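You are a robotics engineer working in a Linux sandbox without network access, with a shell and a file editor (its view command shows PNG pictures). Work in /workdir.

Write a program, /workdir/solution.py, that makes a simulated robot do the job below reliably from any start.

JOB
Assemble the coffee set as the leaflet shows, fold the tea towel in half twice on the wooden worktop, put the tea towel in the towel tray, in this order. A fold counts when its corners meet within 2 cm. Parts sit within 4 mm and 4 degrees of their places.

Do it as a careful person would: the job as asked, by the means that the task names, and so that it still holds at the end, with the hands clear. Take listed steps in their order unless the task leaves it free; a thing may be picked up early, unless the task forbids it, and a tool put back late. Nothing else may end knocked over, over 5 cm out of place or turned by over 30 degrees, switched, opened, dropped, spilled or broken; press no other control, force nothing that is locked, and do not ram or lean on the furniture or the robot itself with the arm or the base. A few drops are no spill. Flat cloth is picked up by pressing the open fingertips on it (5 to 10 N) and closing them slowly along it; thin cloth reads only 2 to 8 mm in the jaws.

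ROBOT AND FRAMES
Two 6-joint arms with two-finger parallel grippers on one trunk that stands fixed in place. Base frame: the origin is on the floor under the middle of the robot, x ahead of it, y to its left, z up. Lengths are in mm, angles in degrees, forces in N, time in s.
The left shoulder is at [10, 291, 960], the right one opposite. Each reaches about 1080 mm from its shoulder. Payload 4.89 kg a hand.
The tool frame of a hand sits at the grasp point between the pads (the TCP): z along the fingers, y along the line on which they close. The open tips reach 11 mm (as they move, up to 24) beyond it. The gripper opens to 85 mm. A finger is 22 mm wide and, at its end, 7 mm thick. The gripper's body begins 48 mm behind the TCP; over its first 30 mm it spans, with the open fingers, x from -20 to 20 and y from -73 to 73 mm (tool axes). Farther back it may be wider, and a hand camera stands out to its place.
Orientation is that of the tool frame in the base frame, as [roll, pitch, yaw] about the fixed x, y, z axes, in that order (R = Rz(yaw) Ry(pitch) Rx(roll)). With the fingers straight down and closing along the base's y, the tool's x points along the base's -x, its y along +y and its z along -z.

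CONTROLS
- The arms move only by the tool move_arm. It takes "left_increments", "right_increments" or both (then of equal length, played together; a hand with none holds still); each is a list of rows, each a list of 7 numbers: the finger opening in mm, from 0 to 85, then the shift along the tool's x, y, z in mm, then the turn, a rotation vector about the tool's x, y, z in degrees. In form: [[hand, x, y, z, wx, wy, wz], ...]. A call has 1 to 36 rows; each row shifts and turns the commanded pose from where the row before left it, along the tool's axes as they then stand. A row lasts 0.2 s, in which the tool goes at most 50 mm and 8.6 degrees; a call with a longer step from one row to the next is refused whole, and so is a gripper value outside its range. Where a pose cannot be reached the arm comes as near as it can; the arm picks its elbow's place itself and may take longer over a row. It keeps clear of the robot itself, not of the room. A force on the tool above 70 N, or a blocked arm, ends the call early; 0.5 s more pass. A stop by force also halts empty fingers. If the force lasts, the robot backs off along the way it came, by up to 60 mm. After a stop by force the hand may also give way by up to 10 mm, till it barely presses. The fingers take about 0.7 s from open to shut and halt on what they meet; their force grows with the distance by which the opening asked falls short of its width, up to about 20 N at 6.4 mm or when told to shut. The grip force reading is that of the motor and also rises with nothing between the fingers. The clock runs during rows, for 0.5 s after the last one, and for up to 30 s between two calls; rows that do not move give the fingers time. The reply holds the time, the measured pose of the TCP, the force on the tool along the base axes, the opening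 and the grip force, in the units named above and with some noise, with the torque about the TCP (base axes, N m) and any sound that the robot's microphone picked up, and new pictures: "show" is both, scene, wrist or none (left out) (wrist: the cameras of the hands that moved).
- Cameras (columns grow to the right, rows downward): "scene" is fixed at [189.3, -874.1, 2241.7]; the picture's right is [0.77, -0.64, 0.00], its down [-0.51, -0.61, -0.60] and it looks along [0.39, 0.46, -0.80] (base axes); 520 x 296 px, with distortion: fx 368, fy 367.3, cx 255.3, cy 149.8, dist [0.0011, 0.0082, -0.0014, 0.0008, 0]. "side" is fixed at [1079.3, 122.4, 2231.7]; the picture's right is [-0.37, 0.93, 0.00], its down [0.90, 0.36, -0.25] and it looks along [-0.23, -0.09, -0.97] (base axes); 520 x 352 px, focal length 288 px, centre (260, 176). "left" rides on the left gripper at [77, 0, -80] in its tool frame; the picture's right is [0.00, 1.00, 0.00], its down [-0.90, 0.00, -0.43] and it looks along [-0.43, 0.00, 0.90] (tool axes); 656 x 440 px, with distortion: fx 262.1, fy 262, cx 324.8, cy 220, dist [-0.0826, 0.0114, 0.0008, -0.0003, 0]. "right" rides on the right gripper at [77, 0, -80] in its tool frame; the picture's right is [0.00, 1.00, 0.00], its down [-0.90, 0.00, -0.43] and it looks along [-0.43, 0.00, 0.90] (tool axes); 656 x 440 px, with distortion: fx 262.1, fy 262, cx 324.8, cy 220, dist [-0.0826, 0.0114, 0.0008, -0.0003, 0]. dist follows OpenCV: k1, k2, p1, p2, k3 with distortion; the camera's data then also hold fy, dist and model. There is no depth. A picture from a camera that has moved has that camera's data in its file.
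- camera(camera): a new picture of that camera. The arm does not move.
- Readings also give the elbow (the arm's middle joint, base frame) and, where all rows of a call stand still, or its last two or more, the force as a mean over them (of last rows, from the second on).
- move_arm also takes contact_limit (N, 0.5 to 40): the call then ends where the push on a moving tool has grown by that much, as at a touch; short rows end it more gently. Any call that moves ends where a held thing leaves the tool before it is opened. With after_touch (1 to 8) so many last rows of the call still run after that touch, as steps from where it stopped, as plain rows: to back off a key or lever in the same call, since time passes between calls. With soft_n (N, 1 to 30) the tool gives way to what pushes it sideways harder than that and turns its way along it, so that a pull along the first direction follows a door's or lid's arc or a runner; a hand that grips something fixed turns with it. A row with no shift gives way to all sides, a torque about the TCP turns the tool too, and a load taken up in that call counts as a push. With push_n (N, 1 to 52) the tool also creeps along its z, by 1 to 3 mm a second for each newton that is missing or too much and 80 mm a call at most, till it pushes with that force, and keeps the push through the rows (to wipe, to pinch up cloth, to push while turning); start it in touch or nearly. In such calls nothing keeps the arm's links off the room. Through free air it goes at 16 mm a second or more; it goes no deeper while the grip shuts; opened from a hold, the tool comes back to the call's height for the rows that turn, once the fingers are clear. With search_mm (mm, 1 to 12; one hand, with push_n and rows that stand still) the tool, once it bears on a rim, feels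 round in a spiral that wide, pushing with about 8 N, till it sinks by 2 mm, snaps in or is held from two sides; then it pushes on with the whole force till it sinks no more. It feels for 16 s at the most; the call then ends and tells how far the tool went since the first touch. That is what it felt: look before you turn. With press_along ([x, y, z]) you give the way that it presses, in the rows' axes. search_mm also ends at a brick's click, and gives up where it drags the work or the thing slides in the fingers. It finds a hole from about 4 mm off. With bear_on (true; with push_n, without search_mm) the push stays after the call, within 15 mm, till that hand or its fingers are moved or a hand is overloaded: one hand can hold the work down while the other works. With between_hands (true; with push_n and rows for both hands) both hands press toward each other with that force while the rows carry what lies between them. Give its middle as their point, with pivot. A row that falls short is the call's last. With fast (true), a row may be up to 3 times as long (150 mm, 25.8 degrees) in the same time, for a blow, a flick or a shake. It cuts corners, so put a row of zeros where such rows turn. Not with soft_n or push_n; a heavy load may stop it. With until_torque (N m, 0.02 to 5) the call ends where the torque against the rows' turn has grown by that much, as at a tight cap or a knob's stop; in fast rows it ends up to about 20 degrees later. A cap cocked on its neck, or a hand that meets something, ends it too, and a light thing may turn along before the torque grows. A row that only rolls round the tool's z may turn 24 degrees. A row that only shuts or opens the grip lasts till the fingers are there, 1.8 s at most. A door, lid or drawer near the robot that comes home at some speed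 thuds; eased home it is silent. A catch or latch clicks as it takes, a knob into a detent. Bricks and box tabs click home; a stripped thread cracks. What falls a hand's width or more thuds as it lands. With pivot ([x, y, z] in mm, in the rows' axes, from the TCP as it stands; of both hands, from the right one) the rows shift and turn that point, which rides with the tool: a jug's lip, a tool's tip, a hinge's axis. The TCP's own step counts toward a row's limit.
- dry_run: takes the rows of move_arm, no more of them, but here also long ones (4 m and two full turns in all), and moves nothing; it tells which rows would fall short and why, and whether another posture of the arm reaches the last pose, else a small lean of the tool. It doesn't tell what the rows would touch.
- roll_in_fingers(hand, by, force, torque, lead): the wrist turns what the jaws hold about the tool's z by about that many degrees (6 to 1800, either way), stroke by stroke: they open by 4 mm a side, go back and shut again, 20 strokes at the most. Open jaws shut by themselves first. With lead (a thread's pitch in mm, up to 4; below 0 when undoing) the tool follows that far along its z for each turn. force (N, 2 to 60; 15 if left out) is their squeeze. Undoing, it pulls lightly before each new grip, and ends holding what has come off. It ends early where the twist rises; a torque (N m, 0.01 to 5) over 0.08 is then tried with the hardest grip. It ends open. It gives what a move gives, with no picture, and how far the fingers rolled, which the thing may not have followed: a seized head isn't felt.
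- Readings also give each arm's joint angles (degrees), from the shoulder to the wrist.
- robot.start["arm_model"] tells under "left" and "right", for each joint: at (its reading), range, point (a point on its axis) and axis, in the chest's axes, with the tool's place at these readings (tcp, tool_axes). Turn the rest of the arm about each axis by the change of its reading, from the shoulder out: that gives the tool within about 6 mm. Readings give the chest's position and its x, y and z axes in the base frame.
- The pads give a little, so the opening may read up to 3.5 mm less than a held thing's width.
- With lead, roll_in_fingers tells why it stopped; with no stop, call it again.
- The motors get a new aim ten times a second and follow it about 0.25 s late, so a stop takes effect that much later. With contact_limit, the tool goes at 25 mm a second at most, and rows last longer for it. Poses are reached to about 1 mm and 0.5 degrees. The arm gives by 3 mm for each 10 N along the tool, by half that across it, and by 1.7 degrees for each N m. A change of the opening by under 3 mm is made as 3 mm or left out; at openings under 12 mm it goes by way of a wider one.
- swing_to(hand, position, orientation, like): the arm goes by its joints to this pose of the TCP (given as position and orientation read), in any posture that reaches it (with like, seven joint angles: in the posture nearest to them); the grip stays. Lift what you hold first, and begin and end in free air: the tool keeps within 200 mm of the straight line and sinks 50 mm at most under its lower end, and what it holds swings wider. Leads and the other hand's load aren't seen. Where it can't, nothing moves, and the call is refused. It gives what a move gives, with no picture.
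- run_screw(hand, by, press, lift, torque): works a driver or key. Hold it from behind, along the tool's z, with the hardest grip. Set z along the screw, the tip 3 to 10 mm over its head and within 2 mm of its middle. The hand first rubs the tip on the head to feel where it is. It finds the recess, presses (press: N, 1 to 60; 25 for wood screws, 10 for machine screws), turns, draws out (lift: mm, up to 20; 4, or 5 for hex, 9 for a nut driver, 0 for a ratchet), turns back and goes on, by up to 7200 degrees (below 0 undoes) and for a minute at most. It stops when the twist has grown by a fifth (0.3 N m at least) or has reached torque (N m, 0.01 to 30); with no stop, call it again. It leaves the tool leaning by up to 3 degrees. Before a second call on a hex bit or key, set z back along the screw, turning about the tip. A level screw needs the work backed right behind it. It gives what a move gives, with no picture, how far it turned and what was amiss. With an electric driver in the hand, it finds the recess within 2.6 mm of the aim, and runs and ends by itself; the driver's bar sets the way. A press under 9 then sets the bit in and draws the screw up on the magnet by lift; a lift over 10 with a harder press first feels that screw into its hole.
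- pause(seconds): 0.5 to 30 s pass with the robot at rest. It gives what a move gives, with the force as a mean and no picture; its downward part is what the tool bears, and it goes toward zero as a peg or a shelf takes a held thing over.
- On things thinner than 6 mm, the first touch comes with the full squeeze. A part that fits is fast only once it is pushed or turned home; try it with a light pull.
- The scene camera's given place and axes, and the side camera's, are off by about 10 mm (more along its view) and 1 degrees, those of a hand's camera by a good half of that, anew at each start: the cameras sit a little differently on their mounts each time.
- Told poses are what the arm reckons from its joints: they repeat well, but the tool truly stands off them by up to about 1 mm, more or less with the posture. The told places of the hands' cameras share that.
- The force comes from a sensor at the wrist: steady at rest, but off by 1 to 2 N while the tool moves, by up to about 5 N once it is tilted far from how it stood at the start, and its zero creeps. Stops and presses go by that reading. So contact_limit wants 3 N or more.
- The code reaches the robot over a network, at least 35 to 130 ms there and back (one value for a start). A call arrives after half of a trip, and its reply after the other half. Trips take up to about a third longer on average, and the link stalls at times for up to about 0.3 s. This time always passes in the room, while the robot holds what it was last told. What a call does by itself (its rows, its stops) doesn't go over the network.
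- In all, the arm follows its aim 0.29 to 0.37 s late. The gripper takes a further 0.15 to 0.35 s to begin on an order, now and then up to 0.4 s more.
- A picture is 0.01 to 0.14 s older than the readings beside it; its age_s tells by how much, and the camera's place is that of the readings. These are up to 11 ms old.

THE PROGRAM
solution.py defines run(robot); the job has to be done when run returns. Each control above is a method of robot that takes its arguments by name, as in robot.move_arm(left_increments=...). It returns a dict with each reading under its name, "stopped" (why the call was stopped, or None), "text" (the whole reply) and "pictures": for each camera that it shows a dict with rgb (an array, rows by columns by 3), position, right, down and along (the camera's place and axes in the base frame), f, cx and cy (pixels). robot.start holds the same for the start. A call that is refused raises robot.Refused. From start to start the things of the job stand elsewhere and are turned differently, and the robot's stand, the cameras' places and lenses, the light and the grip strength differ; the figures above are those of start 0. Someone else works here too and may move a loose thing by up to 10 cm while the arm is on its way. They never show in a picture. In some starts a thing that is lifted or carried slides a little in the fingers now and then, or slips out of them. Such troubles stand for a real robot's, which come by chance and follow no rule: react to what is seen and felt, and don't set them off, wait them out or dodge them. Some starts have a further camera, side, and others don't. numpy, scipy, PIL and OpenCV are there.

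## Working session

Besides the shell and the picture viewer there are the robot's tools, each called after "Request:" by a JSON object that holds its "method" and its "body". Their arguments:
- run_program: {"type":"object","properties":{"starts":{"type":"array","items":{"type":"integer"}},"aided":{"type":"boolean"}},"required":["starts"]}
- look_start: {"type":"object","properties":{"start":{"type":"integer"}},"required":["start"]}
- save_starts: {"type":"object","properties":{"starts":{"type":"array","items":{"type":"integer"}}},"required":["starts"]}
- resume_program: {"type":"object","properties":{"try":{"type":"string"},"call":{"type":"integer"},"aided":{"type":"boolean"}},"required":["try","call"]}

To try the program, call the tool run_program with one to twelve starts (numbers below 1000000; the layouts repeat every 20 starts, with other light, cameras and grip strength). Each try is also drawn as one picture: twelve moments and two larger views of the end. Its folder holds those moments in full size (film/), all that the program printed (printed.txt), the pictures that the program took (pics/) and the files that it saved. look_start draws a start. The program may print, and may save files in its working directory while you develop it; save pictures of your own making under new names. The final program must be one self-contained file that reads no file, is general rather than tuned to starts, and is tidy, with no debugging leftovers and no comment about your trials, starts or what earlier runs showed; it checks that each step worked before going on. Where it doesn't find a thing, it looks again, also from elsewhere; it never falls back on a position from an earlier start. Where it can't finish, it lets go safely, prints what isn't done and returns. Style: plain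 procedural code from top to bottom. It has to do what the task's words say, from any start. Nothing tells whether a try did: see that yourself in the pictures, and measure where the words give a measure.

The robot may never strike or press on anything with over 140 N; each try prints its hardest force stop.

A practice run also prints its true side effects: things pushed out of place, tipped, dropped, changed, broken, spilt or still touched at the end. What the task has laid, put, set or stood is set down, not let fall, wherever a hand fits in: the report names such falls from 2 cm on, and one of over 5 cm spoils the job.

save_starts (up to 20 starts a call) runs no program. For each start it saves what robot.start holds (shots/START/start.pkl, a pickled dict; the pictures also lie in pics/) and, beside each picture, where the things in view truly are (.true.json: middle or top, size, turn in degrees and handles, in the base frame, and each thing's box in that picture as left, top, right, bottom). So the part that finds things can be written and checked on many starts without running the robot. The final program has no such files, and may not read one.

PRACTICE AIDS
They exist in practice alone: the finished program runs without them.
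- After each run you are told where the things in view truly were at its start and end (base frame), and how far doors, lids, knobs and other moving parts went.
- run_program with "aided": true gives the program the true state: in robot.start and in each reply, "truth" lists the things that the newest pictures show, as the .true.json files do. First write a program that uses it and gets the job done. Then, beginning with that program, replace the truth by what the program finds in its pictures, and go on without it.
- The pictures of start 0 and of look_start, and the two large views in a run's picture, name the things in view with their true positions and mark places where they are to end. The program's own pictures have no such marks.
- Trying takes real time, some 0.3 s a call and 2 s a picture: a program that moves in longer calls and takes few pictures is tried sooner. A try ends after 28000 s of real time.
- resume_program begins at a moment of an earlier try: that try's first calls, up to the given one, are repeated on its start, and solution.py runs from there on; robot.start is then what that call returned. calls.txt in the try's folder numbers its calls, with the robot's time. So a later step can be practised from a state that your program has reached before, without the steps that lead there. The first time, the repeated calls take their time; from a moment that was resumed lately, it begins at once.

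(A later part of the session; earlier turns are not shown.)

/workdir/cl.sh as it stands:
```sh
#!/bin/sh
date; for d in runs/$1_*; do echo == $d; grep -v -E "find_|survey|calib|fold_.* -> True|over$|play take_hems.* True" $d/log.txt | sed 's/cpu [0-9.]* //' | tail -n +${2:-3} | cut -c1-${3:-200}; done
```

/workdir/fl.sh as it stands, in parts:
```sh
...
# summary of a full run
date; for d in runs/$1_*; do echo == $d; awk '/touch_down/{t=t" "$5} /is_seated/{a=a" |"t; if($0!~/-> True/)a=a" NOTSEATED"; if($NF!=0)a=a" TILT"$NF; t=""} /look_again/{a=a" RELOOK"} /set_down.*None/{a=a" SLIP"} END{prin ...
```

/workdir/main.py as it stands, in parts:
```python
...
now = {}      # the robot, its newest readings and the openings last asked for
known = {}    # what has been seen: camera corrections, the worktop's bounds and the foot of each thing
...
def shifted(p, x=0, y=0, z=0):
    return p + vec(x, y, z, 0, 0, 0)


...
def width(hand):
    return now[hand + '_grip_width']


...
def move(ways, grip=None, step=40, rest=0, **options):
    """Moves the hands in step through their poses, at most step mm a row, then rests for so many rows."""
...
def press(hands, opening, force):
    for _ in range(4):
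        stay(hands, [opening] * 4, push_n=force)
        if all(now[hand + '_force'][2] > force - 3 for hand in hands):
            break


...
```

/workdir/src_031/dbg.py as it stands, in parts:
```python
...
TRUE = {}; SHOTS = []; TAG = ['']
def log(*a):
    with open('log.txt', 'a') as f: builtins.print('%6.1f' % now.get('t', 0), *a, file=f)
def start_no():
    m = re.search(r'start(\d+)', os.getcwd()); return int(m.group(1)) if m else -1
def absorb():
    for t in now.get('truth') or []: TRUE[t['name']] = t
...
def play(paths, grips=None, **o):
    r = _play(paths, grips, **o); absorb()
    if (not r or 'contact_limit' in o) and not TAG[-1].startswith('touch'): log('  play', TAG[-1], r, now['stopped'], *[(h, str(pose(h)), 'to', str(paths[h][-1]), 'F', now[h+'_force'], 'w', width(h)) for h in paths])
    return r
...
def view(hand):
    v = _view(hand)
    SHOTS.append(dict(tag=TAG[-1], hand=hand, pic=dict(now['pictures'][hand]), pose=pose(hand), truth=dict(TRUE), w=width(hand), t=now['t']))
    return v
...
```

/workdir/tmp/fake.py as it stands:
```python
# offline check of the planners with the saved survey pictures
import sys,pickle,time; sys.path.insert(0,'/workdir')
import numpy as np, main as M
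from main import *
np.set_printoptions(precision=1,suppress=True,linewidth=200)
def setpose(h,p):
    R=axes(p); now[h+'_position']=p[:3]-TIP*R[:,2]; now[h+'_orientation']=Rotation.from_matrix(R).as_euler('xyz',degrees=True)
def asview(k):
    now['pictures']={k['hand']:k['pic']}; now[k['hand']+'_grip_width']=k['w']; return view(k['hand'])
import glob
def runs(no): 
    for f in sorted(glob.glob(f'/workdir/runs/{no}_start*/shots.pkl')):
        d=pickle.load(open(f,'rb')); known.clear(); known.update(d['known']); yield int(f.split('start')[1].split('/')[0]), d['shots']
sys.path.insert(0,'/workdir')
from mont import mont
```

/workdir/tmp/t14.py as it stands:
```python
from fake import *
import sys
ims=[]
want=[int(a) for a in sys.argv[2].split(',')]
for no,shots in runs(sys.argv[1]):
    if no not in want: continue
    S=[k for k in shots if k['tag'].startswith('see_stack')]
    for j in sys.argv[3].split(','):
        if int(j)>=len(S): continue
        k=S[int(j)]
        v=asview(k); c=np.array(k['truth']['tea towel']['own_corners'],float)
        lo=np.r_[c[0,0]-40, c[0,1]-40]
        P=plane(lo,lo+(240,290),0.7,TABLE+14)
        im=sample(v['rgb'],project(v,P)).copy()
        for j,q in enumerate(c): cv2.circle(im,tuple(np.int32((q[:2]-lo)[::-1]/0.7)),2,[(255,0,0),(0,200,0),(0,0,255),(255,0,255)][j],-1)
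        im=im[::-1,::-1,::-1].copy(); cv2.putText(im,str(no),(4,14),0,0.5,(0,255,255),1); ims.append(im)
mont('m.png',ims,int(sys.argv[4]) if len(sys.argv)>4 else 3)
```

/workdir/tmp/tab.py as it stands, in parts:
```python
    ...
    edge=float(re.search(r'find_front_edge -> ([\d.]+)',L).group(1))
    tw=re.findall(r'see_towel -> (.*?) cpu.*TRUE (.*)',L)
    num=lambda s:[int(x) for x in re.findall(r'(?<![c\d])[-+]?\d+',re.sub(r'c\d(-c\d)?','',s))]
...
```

View /workdir/tmp/m.png

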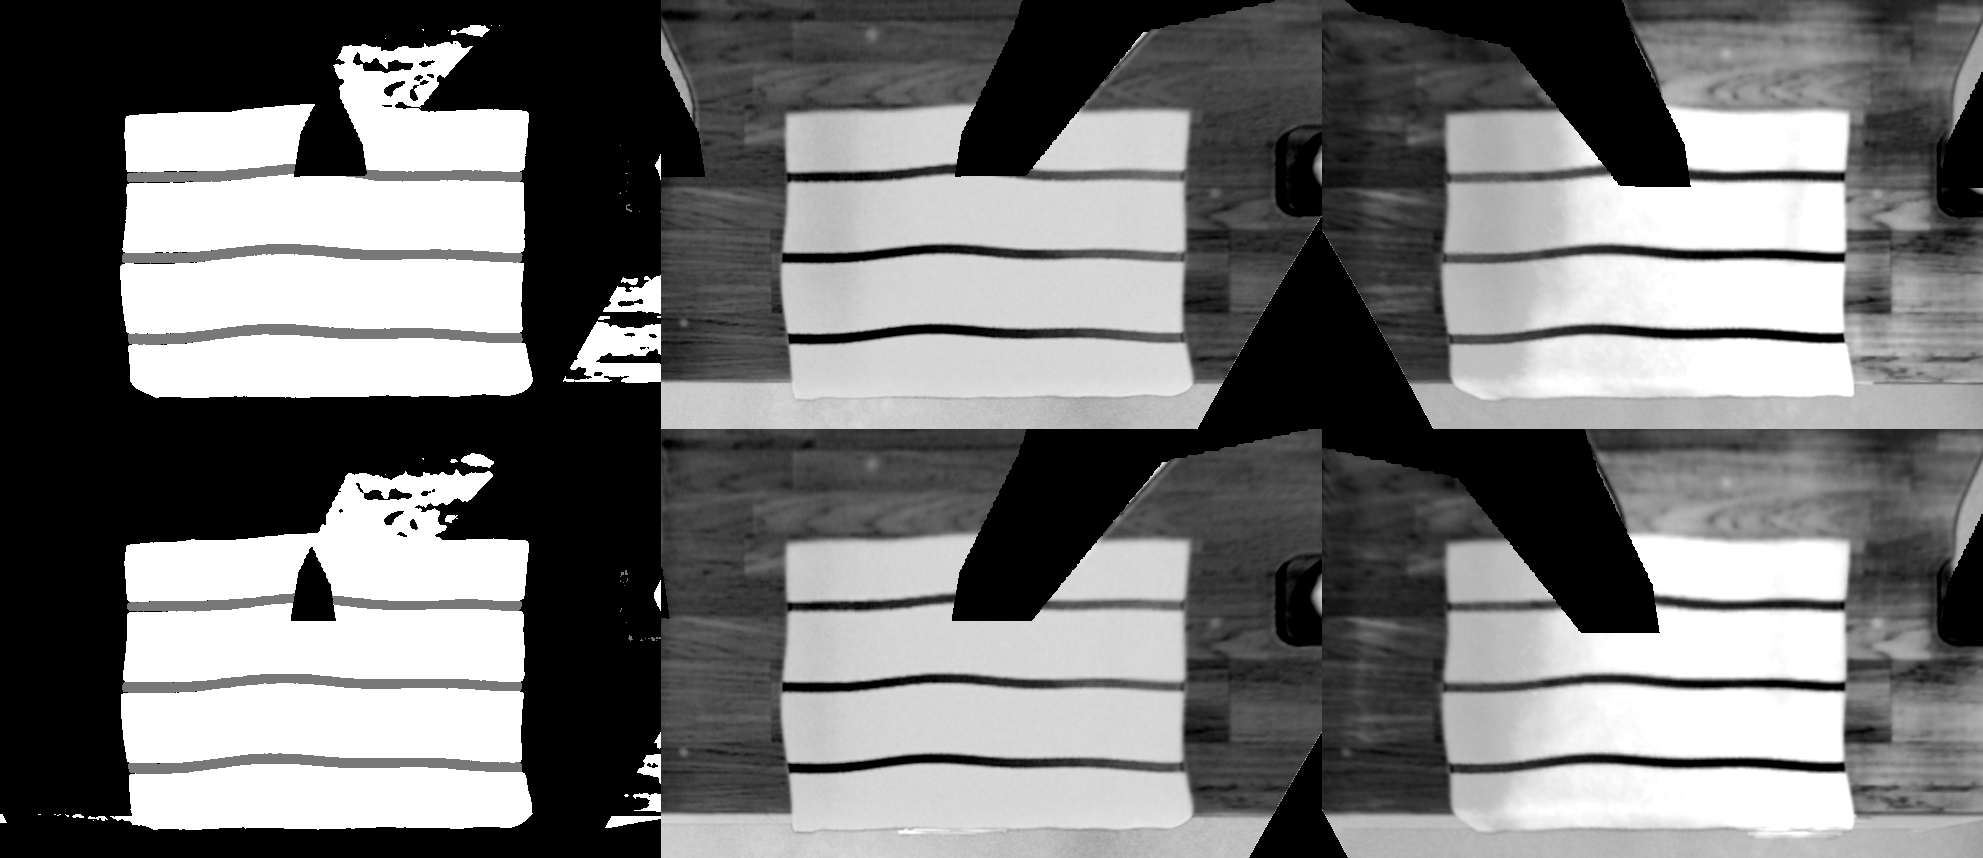

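```bash
cd /workdir; for s in 744 777 750 763 761 752; do echo $s; grep -E "see_stack|pinch \[left\]" runs/039_start$s/log.txt | sed 's/cpu [0-9.]* //; s/-> ([^T]*TRUE//' | cut -c1-150; done; cd tmp; python3 t14.py 039 744,777,750,761 1,3,5 3
```

```text
744
 223.0 # pinch [left] 30 -> True [2.1]
 248.0 # see_stack  c0(-7,-105,-6) c1(-8,+3,0) c2(-15,-7,-10) c3(-15,-11,1) top 20 MAX 19
 266.8 # see_stack  c0(66,-106,1) c1(-6,+4,7) c2(-14,-11,1) c3(-11,-13,10) top 21 MAX 18
 276.0 # pinch [left] 38 -> True [3.1]
 293.4 # see_stack  c0(165,355,5) c1(-5,+6,9) c2(-10,-23,5) c3(-13,-13,11) top 28 MAX 29
777
 241.7 # pinch [left] 30 -> True [3.1]
 267.2 # see_stack  c0(-7,-95,-6) c1(-8,+3,-1) c2(-13,-12,-16) c3(-13,-13,1) top 25 MAX 18
 287.9 # see_stack  c0(64,-96,1) c1(-4,+3,8) c2(-16,-16,1) c3(-9,-12,10) top 23 MAX 23
 297.5 # pinch [left] 38 -> True [7.1]
 316.7 # see_stack  c0(96,470,5) c1(-5,+4,9) c2(-16,-18,5) c3(-15,-5,13) top 27 MAX 25
750
 213.6 # pinch [left] 30 -> True [3.3]
 239.0 # see_stack  c0(-11,-106,-16) c1(-5,+4,-3) c2(+2,-14,-9) c3(+1,-14,3) top 24 MAX 19
 258.4 # see_stack  c0(49,-106,1) c1(+4,+5,12) c2(+6,-12,1) c3(+10,-13,10) top 24 MAX 19
 268.1 # pinch [left] 38 -> True [7.5]
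 286.8 # see_stack  c0(127,410,5) c1(-3,+6,13) c2(+2,-15,5) c3(+7,-10,15) top 26 MAX 22
763
 234.5 # pinch [left] 30 -> True [2.4]
 260.5 # see_stack  c0(-11,-107,-9) c1(-5,+3,2) c2(-9,-7,-3) c3(+0,-6,8) top 20 MAX 11
 281.2 # see_stack  c0(60,-108,1) c1(-1,+2,9) c2(-6,-11,6) c3(+3,-5,13) top 19 MAX 14
 291.0 # pinch [left] 38 -> True [3.1]
 309.9 # see_stack  c0(204,401,5) c1(-3,+8,10) c2(-7,-9,5) c3(-7,+2,16) top 29 MAX 17
761
 210.2 # pinch [left] 30 -> True [5.2]
 235.4 # see_stack  c0(-13,-112,-12) c1(-2,+3,2) c2(-7,+8,2) c3(-1,-5,3) top 22 MAX 14
 254.8 # see_stack  c0(52,-113,1) c1(+3,+4,12) c2(-2,+7,13) c3(+5,-4,11) top 24 MAX 13
 264.5 # pinch [left] 38 -> True [7.7]
 283.2 # see_stack  c0(91,401,5) c1(+1,+4,15) c2(-4,+6,16) c3(+1,+6,18) top 25 MAX 7
752
 234.4 # pinch [left] 30 -> True [3.5]
 260.0 # see_stack  c0(-15,-115,-11) c1(-5,+4,0) c2(-10,+11,1) c3(+0,+0,5) top 22 MAX 15
 281.8 # see_stack  c0(56,-115,1) c1(-2,+4,10) c2(-6,+8,11) c3(+4,+0,10) top 24 MAX 13
 291.3 # pinch [left] 38 -> True [7.0]
 311.2 # see_stack  c0(139,455,5) c1(+1,+2,16) c2(+1,+2,17) c3(+8,+10,17) top 27 MAX 13
```

View /workdir/tmp/m.png

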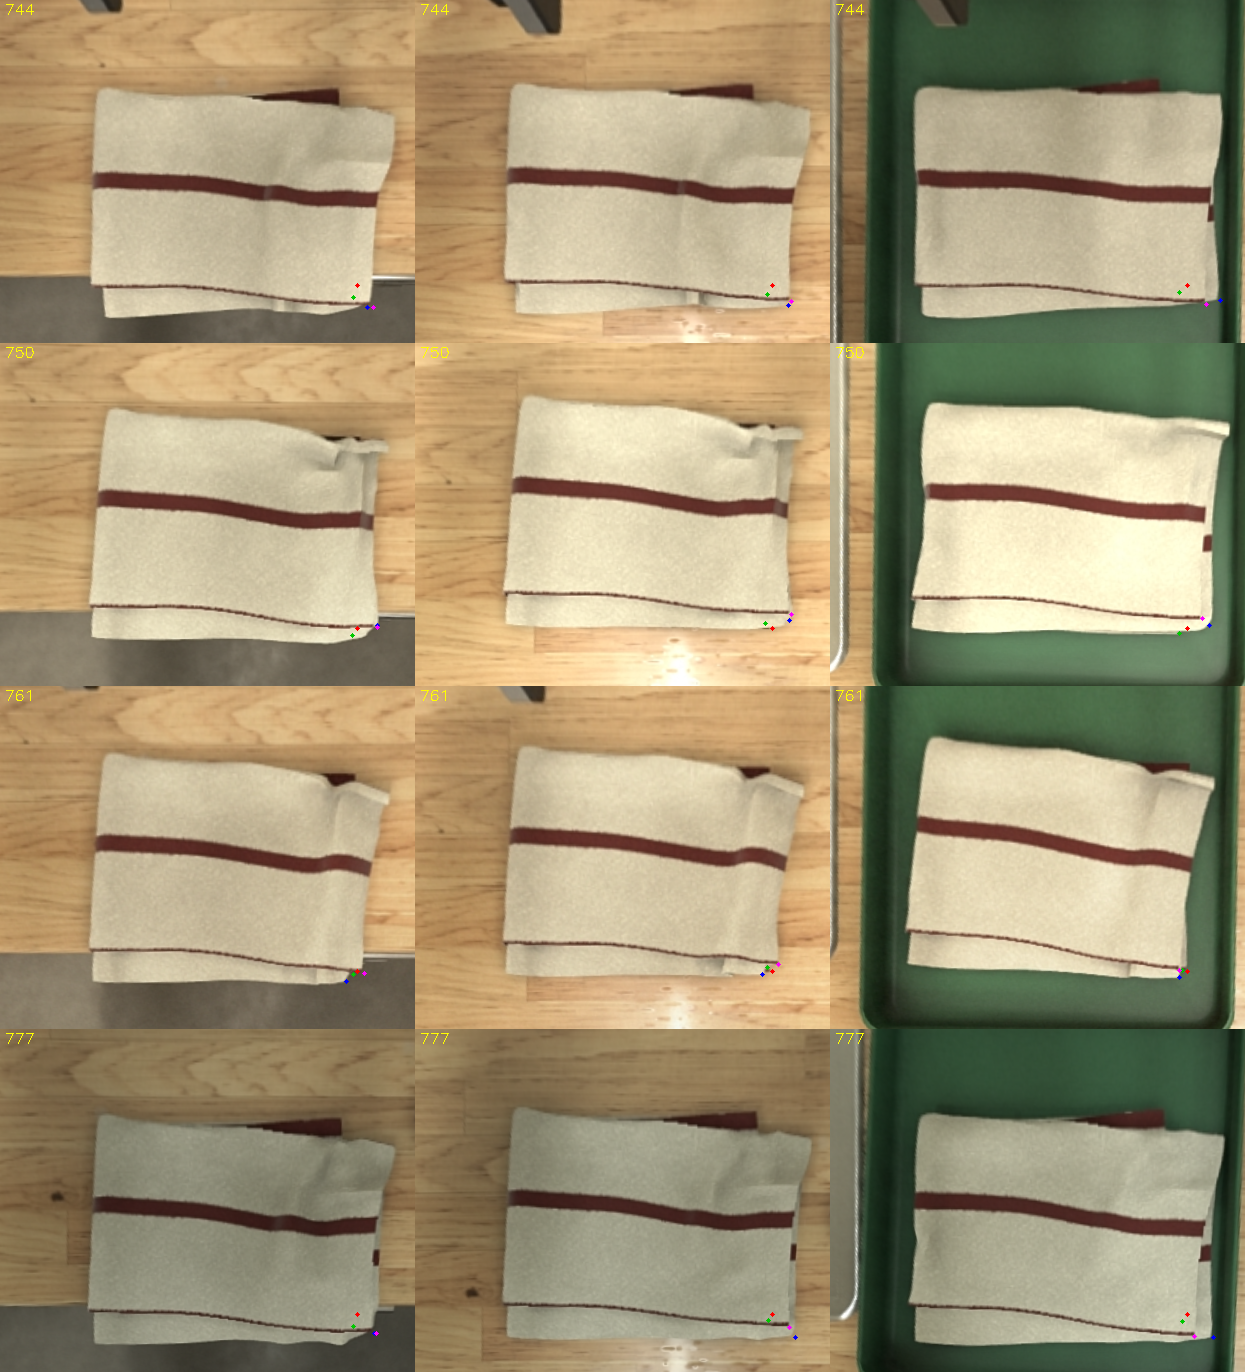

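```bash
cd /workdir; for r in 033 034 035 036; do d=$(ls -d runs/${r}_* | head -1); echo "== $r"; grep -nE "^(ARC|SIDE_OVER|ASIDE|TAKEN_UP|TRAY_WAY|V =|if V|OUT|def assemble\(\): )|skew = |goal = \{hand: \(p" $d/solution.py | cut -c1-200; python3 tmp/tab.py $r | cut -c1-175; done 2>&1 | grep -v "^035 "
```

```text
== 033
41:SIDE_OVER = 11
50:ARC = (0, 14, 100, 165, 98, 30, 0)
868:        goal = {hand: (p[0] + skew, right + left - p[1] - SIDE_OVER) for hand, p in start.items()}
905:    skew = corners[1, 0] - corners[2, 0]
/workdir/tmp/tab.py:19: RuntimeWarning: Mean of empty slice
  r=np.array(rows); print(np.nanmean(r,0)); print(np.nanstd(r,0))
numpy/lib/_nanfunctions_impl.py:2015: RuntimeWarning: Degrees of freedom <= 0 for slice.
  var = nanvar(a, axis=axis, dtype=dtype, out=out, ddof=ddof,
nan
nan
== 034
41:SIDE_OVER = 11
50:ARC = (0, 14, 100, 165, 98, 30, 0)
868:        goal = {hand: (p[0] + skew, right + left - p[1] - SIDE_OVER) for hand, p in start.items()}
905:    skew = corners[1, 0] - corners[2, 0]
/workdir/tmp/tab.py:19: RuntimeWarning: Mean of empty slice
  r=np.array(rows); print(np.nanmean(r,0)); print(np.nanstd(r,0))
numpy/lib/_nanfunctions_impl.py:2015: RuntimeWarning: Degrees of freedom <= 0 for slice.
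  var = nanvar(a, axis=axis, dtype=dtype, out=out, ddof=ddof,
nan
nan
== 035
39:TAKEN_UP = 43                       # the cloth that the pinch and the crease take up in the first fold
40:SIDE_OVER = 13                      # how far the second fold reaches over, as the top layers draw back when carried
43:ARC = ((0, 0.03, 0.25, 0.5, 0.75, 0.9, 1), (0, 14, 100, 165, 98, 30, 0))
45:TRAY_WAY = ((-140, 130), (-55, 130), (35, 80), (78, 22))
871:        goal = {hand: (p[0] + skew, right + left - p[1] - SIDE_OVER) for hand, p in start.items()}
908:    skew = corners[1, 0] - corners[2, 0] + 1
[-3.2  2.8 -9.7 -3.7 -4.2 -3.2  1.9  4.8 -2.7 -0.9  1.8  7.4]
[1.9 1.1 4.6 5.4 3.4 5.2 4.4 3.3 7.5 5.  5.8 7.8]
== 036
39:TAKEN_UP = 43                       # the cloth that the pinch and the crease take up in the first fold
40:ASIDE = 6                           # how far the first fold sets the top layer to the right
41:SIDE_OVER = 13                      # how far the second fold reaches over, as the top layers draw back when carried
44:ARC = ((0, 0.03, 0.25, 0.5, 0.75, 0.9, 1), (0, 14, 100, 165, 98, 30, 0))
46:TRAY_WAY = ((-140, 130), (-55, 130), (35, 80), (78, 22))
872:        goal = {hand: (p[0] + skew, right + left - p[1] - SIDE_OVER) for hand, p in start.items()}
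909:    skew = corners[1, 0] - corners[2, 0] + 1
1069:def assemble(): pass
1070:V = start_no()//20 % 3
1071:SIDE_OVER = 10
1072:if V == 0: ARC = ((0, 0.03, 0.25, 0.45, 0.55, 0.65, 0.8, 0.92, 1), (0, 14, 105, 182, 190, 162, 92, 30, 0))
1073:if V == 1: ARC = ((0, 0.03, 0.25, 0.45, 0.55, 0.65, 0.8, 0.92, 1), (0, 14, 110, 192, 202, 175, 100, 34, 0))
1074:if V == 2: ARC = ((0, 0.03, 0.25, 0.45, 0.6, 0.72, 0.85, 0.94, 1), (0, 14, 105, 178, 188, 168, 100, 36, 0))
036 540 E575 sk+3/+3 f1 c0x-13 c3x-15 c23x-10 w 2.4 2.4 dc0(+4,-5) | ( -1, +0) ( -6,-12) (-19,-11) M22 | ( +3, +1) ( -9,-15) ( -6, -7) M20
036 542 E574 sk+0/+1 f1 c0x-13 c3x-11 c23x-9 w 2.4 2.4 dc0(+4,-2) | ( -1, +1) (-16,-12) (-14,-10) M20 | ( +4, -1) (-10,-13) (-11, +4) M18
036 546 E575 sk+3/+3 f1 c0x-15 c3x-10 c23x-13 w 7.9 2.5 dc0(+4,-5) | ( -2, -2) (-13,-13) ( -5,-14) M18 | ( +6, -2) ( -3,-13) ( +7, -1) M16
036 560 E573 sk+4/+6 f1 c0x-11 c3x-9 c23x-12 w 7.6 2.3 dc0(+2,+0) | ( -4, +1) (-13,-14) ( -2,-17) M19 | ( +3, +1) ( -3,-19) ( +8,-10) M21
036 562 E575 sk+1/+0 f1 c0x-15 c3x-10 c23x-11 w 7.6 2.3 dc0(+7,+0) | ( -3, -1) (-17,-16) ( -8,-15) M23 | ( +2, +1) ( -6,-13) ( +5, -7) M16
036 566 E574 sk+1/+1 f1 c0x-13 c3x-10 c23x-11 w 2.3 2.3 dc0(+2,+6) | ( +1, +1) (-17, -9) ( -4,-23) M25 | ( +1, +2) ( -7,-24) ( -1,-13) M27
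036 580 E575 sk+3/+2 f1 c0x-13 c3x-12 c23x-11 w 2.4 2.4 dc0(+3,+2) | ( +2, +1) (-18, -6) ( -9,-21) M25 | ( +3, -1) ( -7,-29) ( -2,-24) M30
036 582 E573 sk+1/+1 f1 c0x-15 c3x-10 c23x-10 w 8.5 2.3 dc0(+7,-3) | ( -1, +0) (-22, -3) (-15,-17) M23 | ( +2,-10) ( -9,-77) ( -4,-55) M78
036 586 E573 sk+1/+1 f1 c0x-13 c3x-11 c23x-11 w 2.6 2.3 dc0(+6,-2) | ( +1, +1) ( -2,-12) (-16,-17) M25 | (+10, +4) ( -7,-15) ( -6, -6) M25
036 600 E574 sk+1/+1 f1 c0x-14 c3x-10 c23x-12 w 2.7 2.4 dc0(+8,-10) | ( -3, -1) (-18, -4) (-15, -3) M18 | ( +7, +0) ( -2, +2) ( +3,+10) M11
036 622 E573 sk+0/+1 f1 c0x-12 c3x-12 c23x-10 w 2.5 2.5 dc0(+5,+2) | ( +2, +2) (-12,-11) (-12,-21) M27 | ( +2, +5) (-13,-26) (-12,-16) M34
036 646 E575 sk+2/+2 f1 c0x-14 c3x-12 c23x-10 w 2.4 2.4 dc0(+4,+2) | ( +3, +2) (-16, -9) (-16,-17) M27 | (+14, +7) (-12,-23) (-12,-11) M40
[ -0.5   0.4 -14.2 -10.1 -11.2 -15.5   4.8   0.6  -7.3 -22.1  -2.6 -11.3]
[ 2.2  1.2  5.3  3.8  5.3  5.3  3.7  4.1  3.3 18.3  6.9 15.7]
```

```bash
cd /workdir; for d in runs/036_* runs/037_*; do f=$d/log.txt; a=$(grep see_towel $f | tail -1 | sed 's/.*-> //; s/cpu.*TRUE//; s/top.*//'); b=$(grep "# drag" $f | sed 's/.*drag //; s/TRUE.*c3/c3/; s/top.*//'); c=$(grep see_stack $f | head -1 | sed 's/.*TRUE//; s/c1.*c3/c3/; s/top.*//'); echo "${d:5} $a | $b |$c"; done
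```

```text
036_start540 (563,-107) (707,-105) (697,300) (551,280)  c0(-13,-112,-5) c1(+10,+0,11) c3(-15,289,-9) c2-c3(-10,-3,-4)  | 0 [-109, -109, -112, -112, -112, -118] c3(-1,-8,28)  | c0(-9,-117,-12) c3(-19,-11,2) 
036_start542 (562,-157) (702,-156) (702,246) (552,234)  c0(-13,-162,-10) c1(+6,+0,8) c3(-11,240,-3) c2-c3(-9,-5,5)  | 0 [-157, -157, -160, -160, -160, -166] c3(+0,-9,26)  | c0(-9,-164,-10) c3(-14,-10,7) 
036_start546 (563,-108) (705,-107) (702,299) (551,283)  c0(-15,-112,-7) c1(+11,-1,10) c3(-10,290,-2) c2-c3(-13,-6,1)  | 0 [-111, -111, -111, -111, -111, -118] c3(+10,-10,25)  | c0(-11,-117,-13) c3(-5,-14,7) 
036_start560 (562,-106) (702,-105) (701,300) (550,284)  c0(-11,-111,-5) c1(+4,+1,9) c3(-9,291,-3) c2-c3(-12,-4,-1)  | 1 [-110, -110, -110, -110, -110, -111] c3(+7,-13,27)  | c0(-9,-111,-8) c3(-2,-17,5) 
036_start562 (563,-157) (702,-156) (703,247) (552,234)  c0(-15,-163,-9) c1(+5,+0,7) c3(-10,240,-1) c2-c3(-11,-5,2)  | 1 [-161, -161, -161, -161, -161, -163] c3(+6,-12,26)  | c0(-8,-163,-15) c3(-8,-15,4) 
036_start566 (563,-107) (702,-106) (701,298) (551,285)  c0(-13,-113,-10) c1(+6,+0,7) c3(-10,289,-2) c2-c3(-11,-4,2)  | 1 [-109, -108, -108, -108, -108, -108] c3(+3,-16,28)  | c0(-11,-107,-11) c3(-4,-23,0) 
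036_start580 (563,-109) (705,-108) (701,297) (551,281)  c0(-13,-114,-6) c1(+8,+0,10) c3(-12,289,-3) c2-c3(-11,-5,2)  | 2 [-110, -110, -112, -112, -112, -112] c3(+3,-17,29)  | c0(-10,-112,-8) c3(-9,-21,9) 
036_start582 (561,-157) (700,-158) (701,247) (551,234)  c0(-15,-161,-12) c1(+8,-1,9) c3(-10,241,-2) c2-c3(-10,-6,3)  | 2 [-157, -160, -164, -165, -165, -165] c3(+2,-11,26)  | c0(-8,-164,-13) c3(-15,-17,-1) 
036_start586 (562,-107) (701,-106) (698,299) (550,283)  c0(-13,-111,-11) c1(+6,+0,7) c3(-11,291,-6) c2-c3(-11,-5,-2)  | 2 [-105, -106, -111, -113, -113, -114] c3(-3,-12,28)  | c0(-7,-113,-8) c3(-16,-17,3) 
036_start600 (563,-108) (703,-108) (701,298) (552,282)  c0(-14,-113,-10) c1(+6,+0,7) c3(-10,289,-3) c2-c3(-12,-5,0)  | 0 [-109, -110, -114, -114, -114, -124] c3(+5,-1,28)  | c0(-6,-123,-16) c3(-15,-3,4) 
036_start622 (562,-156) (701,-156) (698,248) (549,233)  c0(-12,-162,-10) c1(+6,+0,7) c3(-12,240,-5) c2-c3(-10,-5,2)  | 1 [-156, -157, -160, -160, -160, -160] c3(-1,-14,27)  | c0(-7,-160,-8) c3(-12,-21,0) 
036_start646 (563,-107) (704,-105) (701,298) (552,284)  c0(-14,-112,-9) c1(+8,+0,9) c3(-12,290,-4) c2-c3(-10,-4,3)  | 2 [-107, -107, -110, -111, -111, -111] c3(+0,-12,28)  | c0(-10,-110,-9) c3(-16,-17,0) 
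037_start640 (562,-105) (704,-104) (700,299) (554,290)  c0(-12,-112,-5) c1(+4,+3,9) c3(-13,290,-4) c2-c3(-4,+0,8)  | 0 [-108, -106, -108, -108, -108, -110] c3(+3,+0,26)  | c0(-10,-109,-15) c3(-8,-8,3) 
037_start642 (561,-154) (701,-155) (702,249) (555,240)  c0(-13,-162,-9) c1(+3,+3,6) c3(-11,241,-2) c2-c3(-6,-2,7)  | 0 [-159, -158, -156, -156, -156, -158] c3(+1,-3,25)  | c0(-14,-156,-14) c3(-5,-9,6) 
037_start660 (564,-106) (705,-105) (700,299) (553,289)  c0(-13,-113,-5) c1(+5,+3,9) c3(-14,289,-4) c2-c3(-6,-1,7)  | 1 [-110, -110, -110, -110, -110, -118] c3(+3,+7,25)  | c0(-11,-118,-10) c3(-15,+8,9) 
037_start662 (561,-154) (702,-154) (698,250) (553,240)  c0(-11,-162,-6) c1(+2,+4,8) c3(-13,240,-5) c2-c3(-4,+1,6)  | 1 [-160, -160, -160, -161, -161, -166] c3(+0,+6,26)  | c0(-8,-164,-15) c3(-13,+1,2) 
037_start666 (562,-105) (704,-103) (700,301) (554,291)  c0(-12,-113,-5) c1(+3,+5,8) c3(-14,290,-5) c2-c3(-4,+0,6)  | 1 [-107, -106, -106, -106, -106, -111] c3(+4,+4,26)  | c0(-10,-109,-13) c3(-9,-4,6) 
037_start680 (554,-103) (695,-106) (698,298) (554,290)  c0(-14,-112,-14) c1(-3,+6,3) c3(-13,289,-6) c2-c3(-2,+2,7)  | 2 [-111, -110, -112, -112, -112, -123] c3(+6,+13,24)  | c0(-12,-123,-19) c3(-5,+8,4) 
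037_start682 (562,-156) (703,-156) (702,249) (556,240)  c0(-13,-163,-6) c1(+4,+4,8) c3(-13,240,-2) c2-c3(-1,+0,10)  | 2 [-159, -158, -159, -159, -159, -164] c3(+1,+3,25)  | c0(-10,-163,-8) c3(-6,+0,10) 
037_start686 (559,-102) (700,-103) (695,300) (551,288)  c0(-12,-110,-10) c1(+1,+3,6) c3(-13,291,-9) c2-c3(-7,+1,0)  | 2 [-109, -109, -109, -109, -109, -116] c3(+2,+4,26)  | c0(-6,-116,-16) c3(-14,-1,1) 
037_start700 (564,-107) (705,-104) (698,299) (551,285)  c0(-13,-113,-4) c1(+3,+3,8) c3(-15,289,-7) c2-c3(-9,-2,-1)  | 3 [-107, -107, -107, -107, -107, -110] c3(-3,-2,26)  | c0(-7,-109,-5) c3(-13,-2,9) 
037_start702 (562,-152) (703,-153) (700,250) (554,240)  c0(-13,-162,-7) c1(+3,+4,7) c3(-14,241,-4) c2-c3(-5,-1,6)  | 3 [-160, -160, -159, -159, -159, -163] c3(+2,+3,25)  | c0(-12,-162,-14) c3(-6,-3,5) 
037_start706 (563,-105) (704,-103) (700,298) (556,290)  c0(-12,-113,-4) c1(+2,+5,8) c3(-14,289,-3) c2-c3(-4,+1,8)  | 3 [-111, -110, -107, -108, -108, -111] c3(+5,+2,25)  | c0(-16,-110,-13) c3(-2,+1,9) 
037_start726 (563,-105) (704,-106) (699,296) (556,289)  c0(-15,-113,-7) c1(+4,+3,7) c3(-14,288,-2) c2-c3(-4,-1,10)  | 0 [-113, -112, -113, -113, -113, -120] c3(+6,+7,24)  | c0(-13,-120,-12) c3(-5,+6,8) 
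```

```bash
cd /workdir; cat > tmp/var.py <<'E'

def assemble(): pass
V = start_no()//20 % 3
SIDE_OVER = 8
ARC = ((0, 0.03, 0.25, 0.45, 0.55, 0.65, 0.8, 0.92, 1), (0, 14, 105, 180, 188, 162, 92, 30, 0))
TR = []
def mark(tag, pic=False):
    now.update({k: v for k, v in now['robot'].camera(camera='scene').items() if k == 'truth'}); absorb()
    TR.append('%s(%d,%d)' % (tag, TRUE['tea towel']['own_corners'][0][0] - known['edge'], TRUE['tea towel']['own_corners'][0][1]))
    if pic:
        now.update(now['robot'].camera(camera='left')); TAG.append('arc ' + tag); view('left'); TAG.pop()
def take_crease(crease):
    mark('hem')
    op, back = ((30, 0), (30, -9), (24, 4))[V]
    crease = shifted(crease, back)
    move({'left': [shifted(crease, z=26), shifted(crease, z=4)]}, grip=op, step=15)
    press(['left'], op, 8); mark('press', True)
    r = _pinch(['left'], op, anchor=(-1, 0, 0)); mark('pinch', True)
    log('# pinch [left] 30 ->', r, 'cpu 0', [width('left')])
    return r
_pinch = pinch
_carry = carry
def carry(paths):
    if len(paths['left']) != 34: return _carry(paths)
    for a, b in ((0, 8), (8, 14), (14, 19), (19, 24), (24, 28), (28, 34)):
        r = play({h: p[a:b] for h, p in paths.items()})
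        mark(str(b), b >= 24)
    log('# drag', V, *TR)
    return r
E
./mk.sh src/dbg.py src/dbg2.py tmp/var.py
```

```text
982 main.py
```

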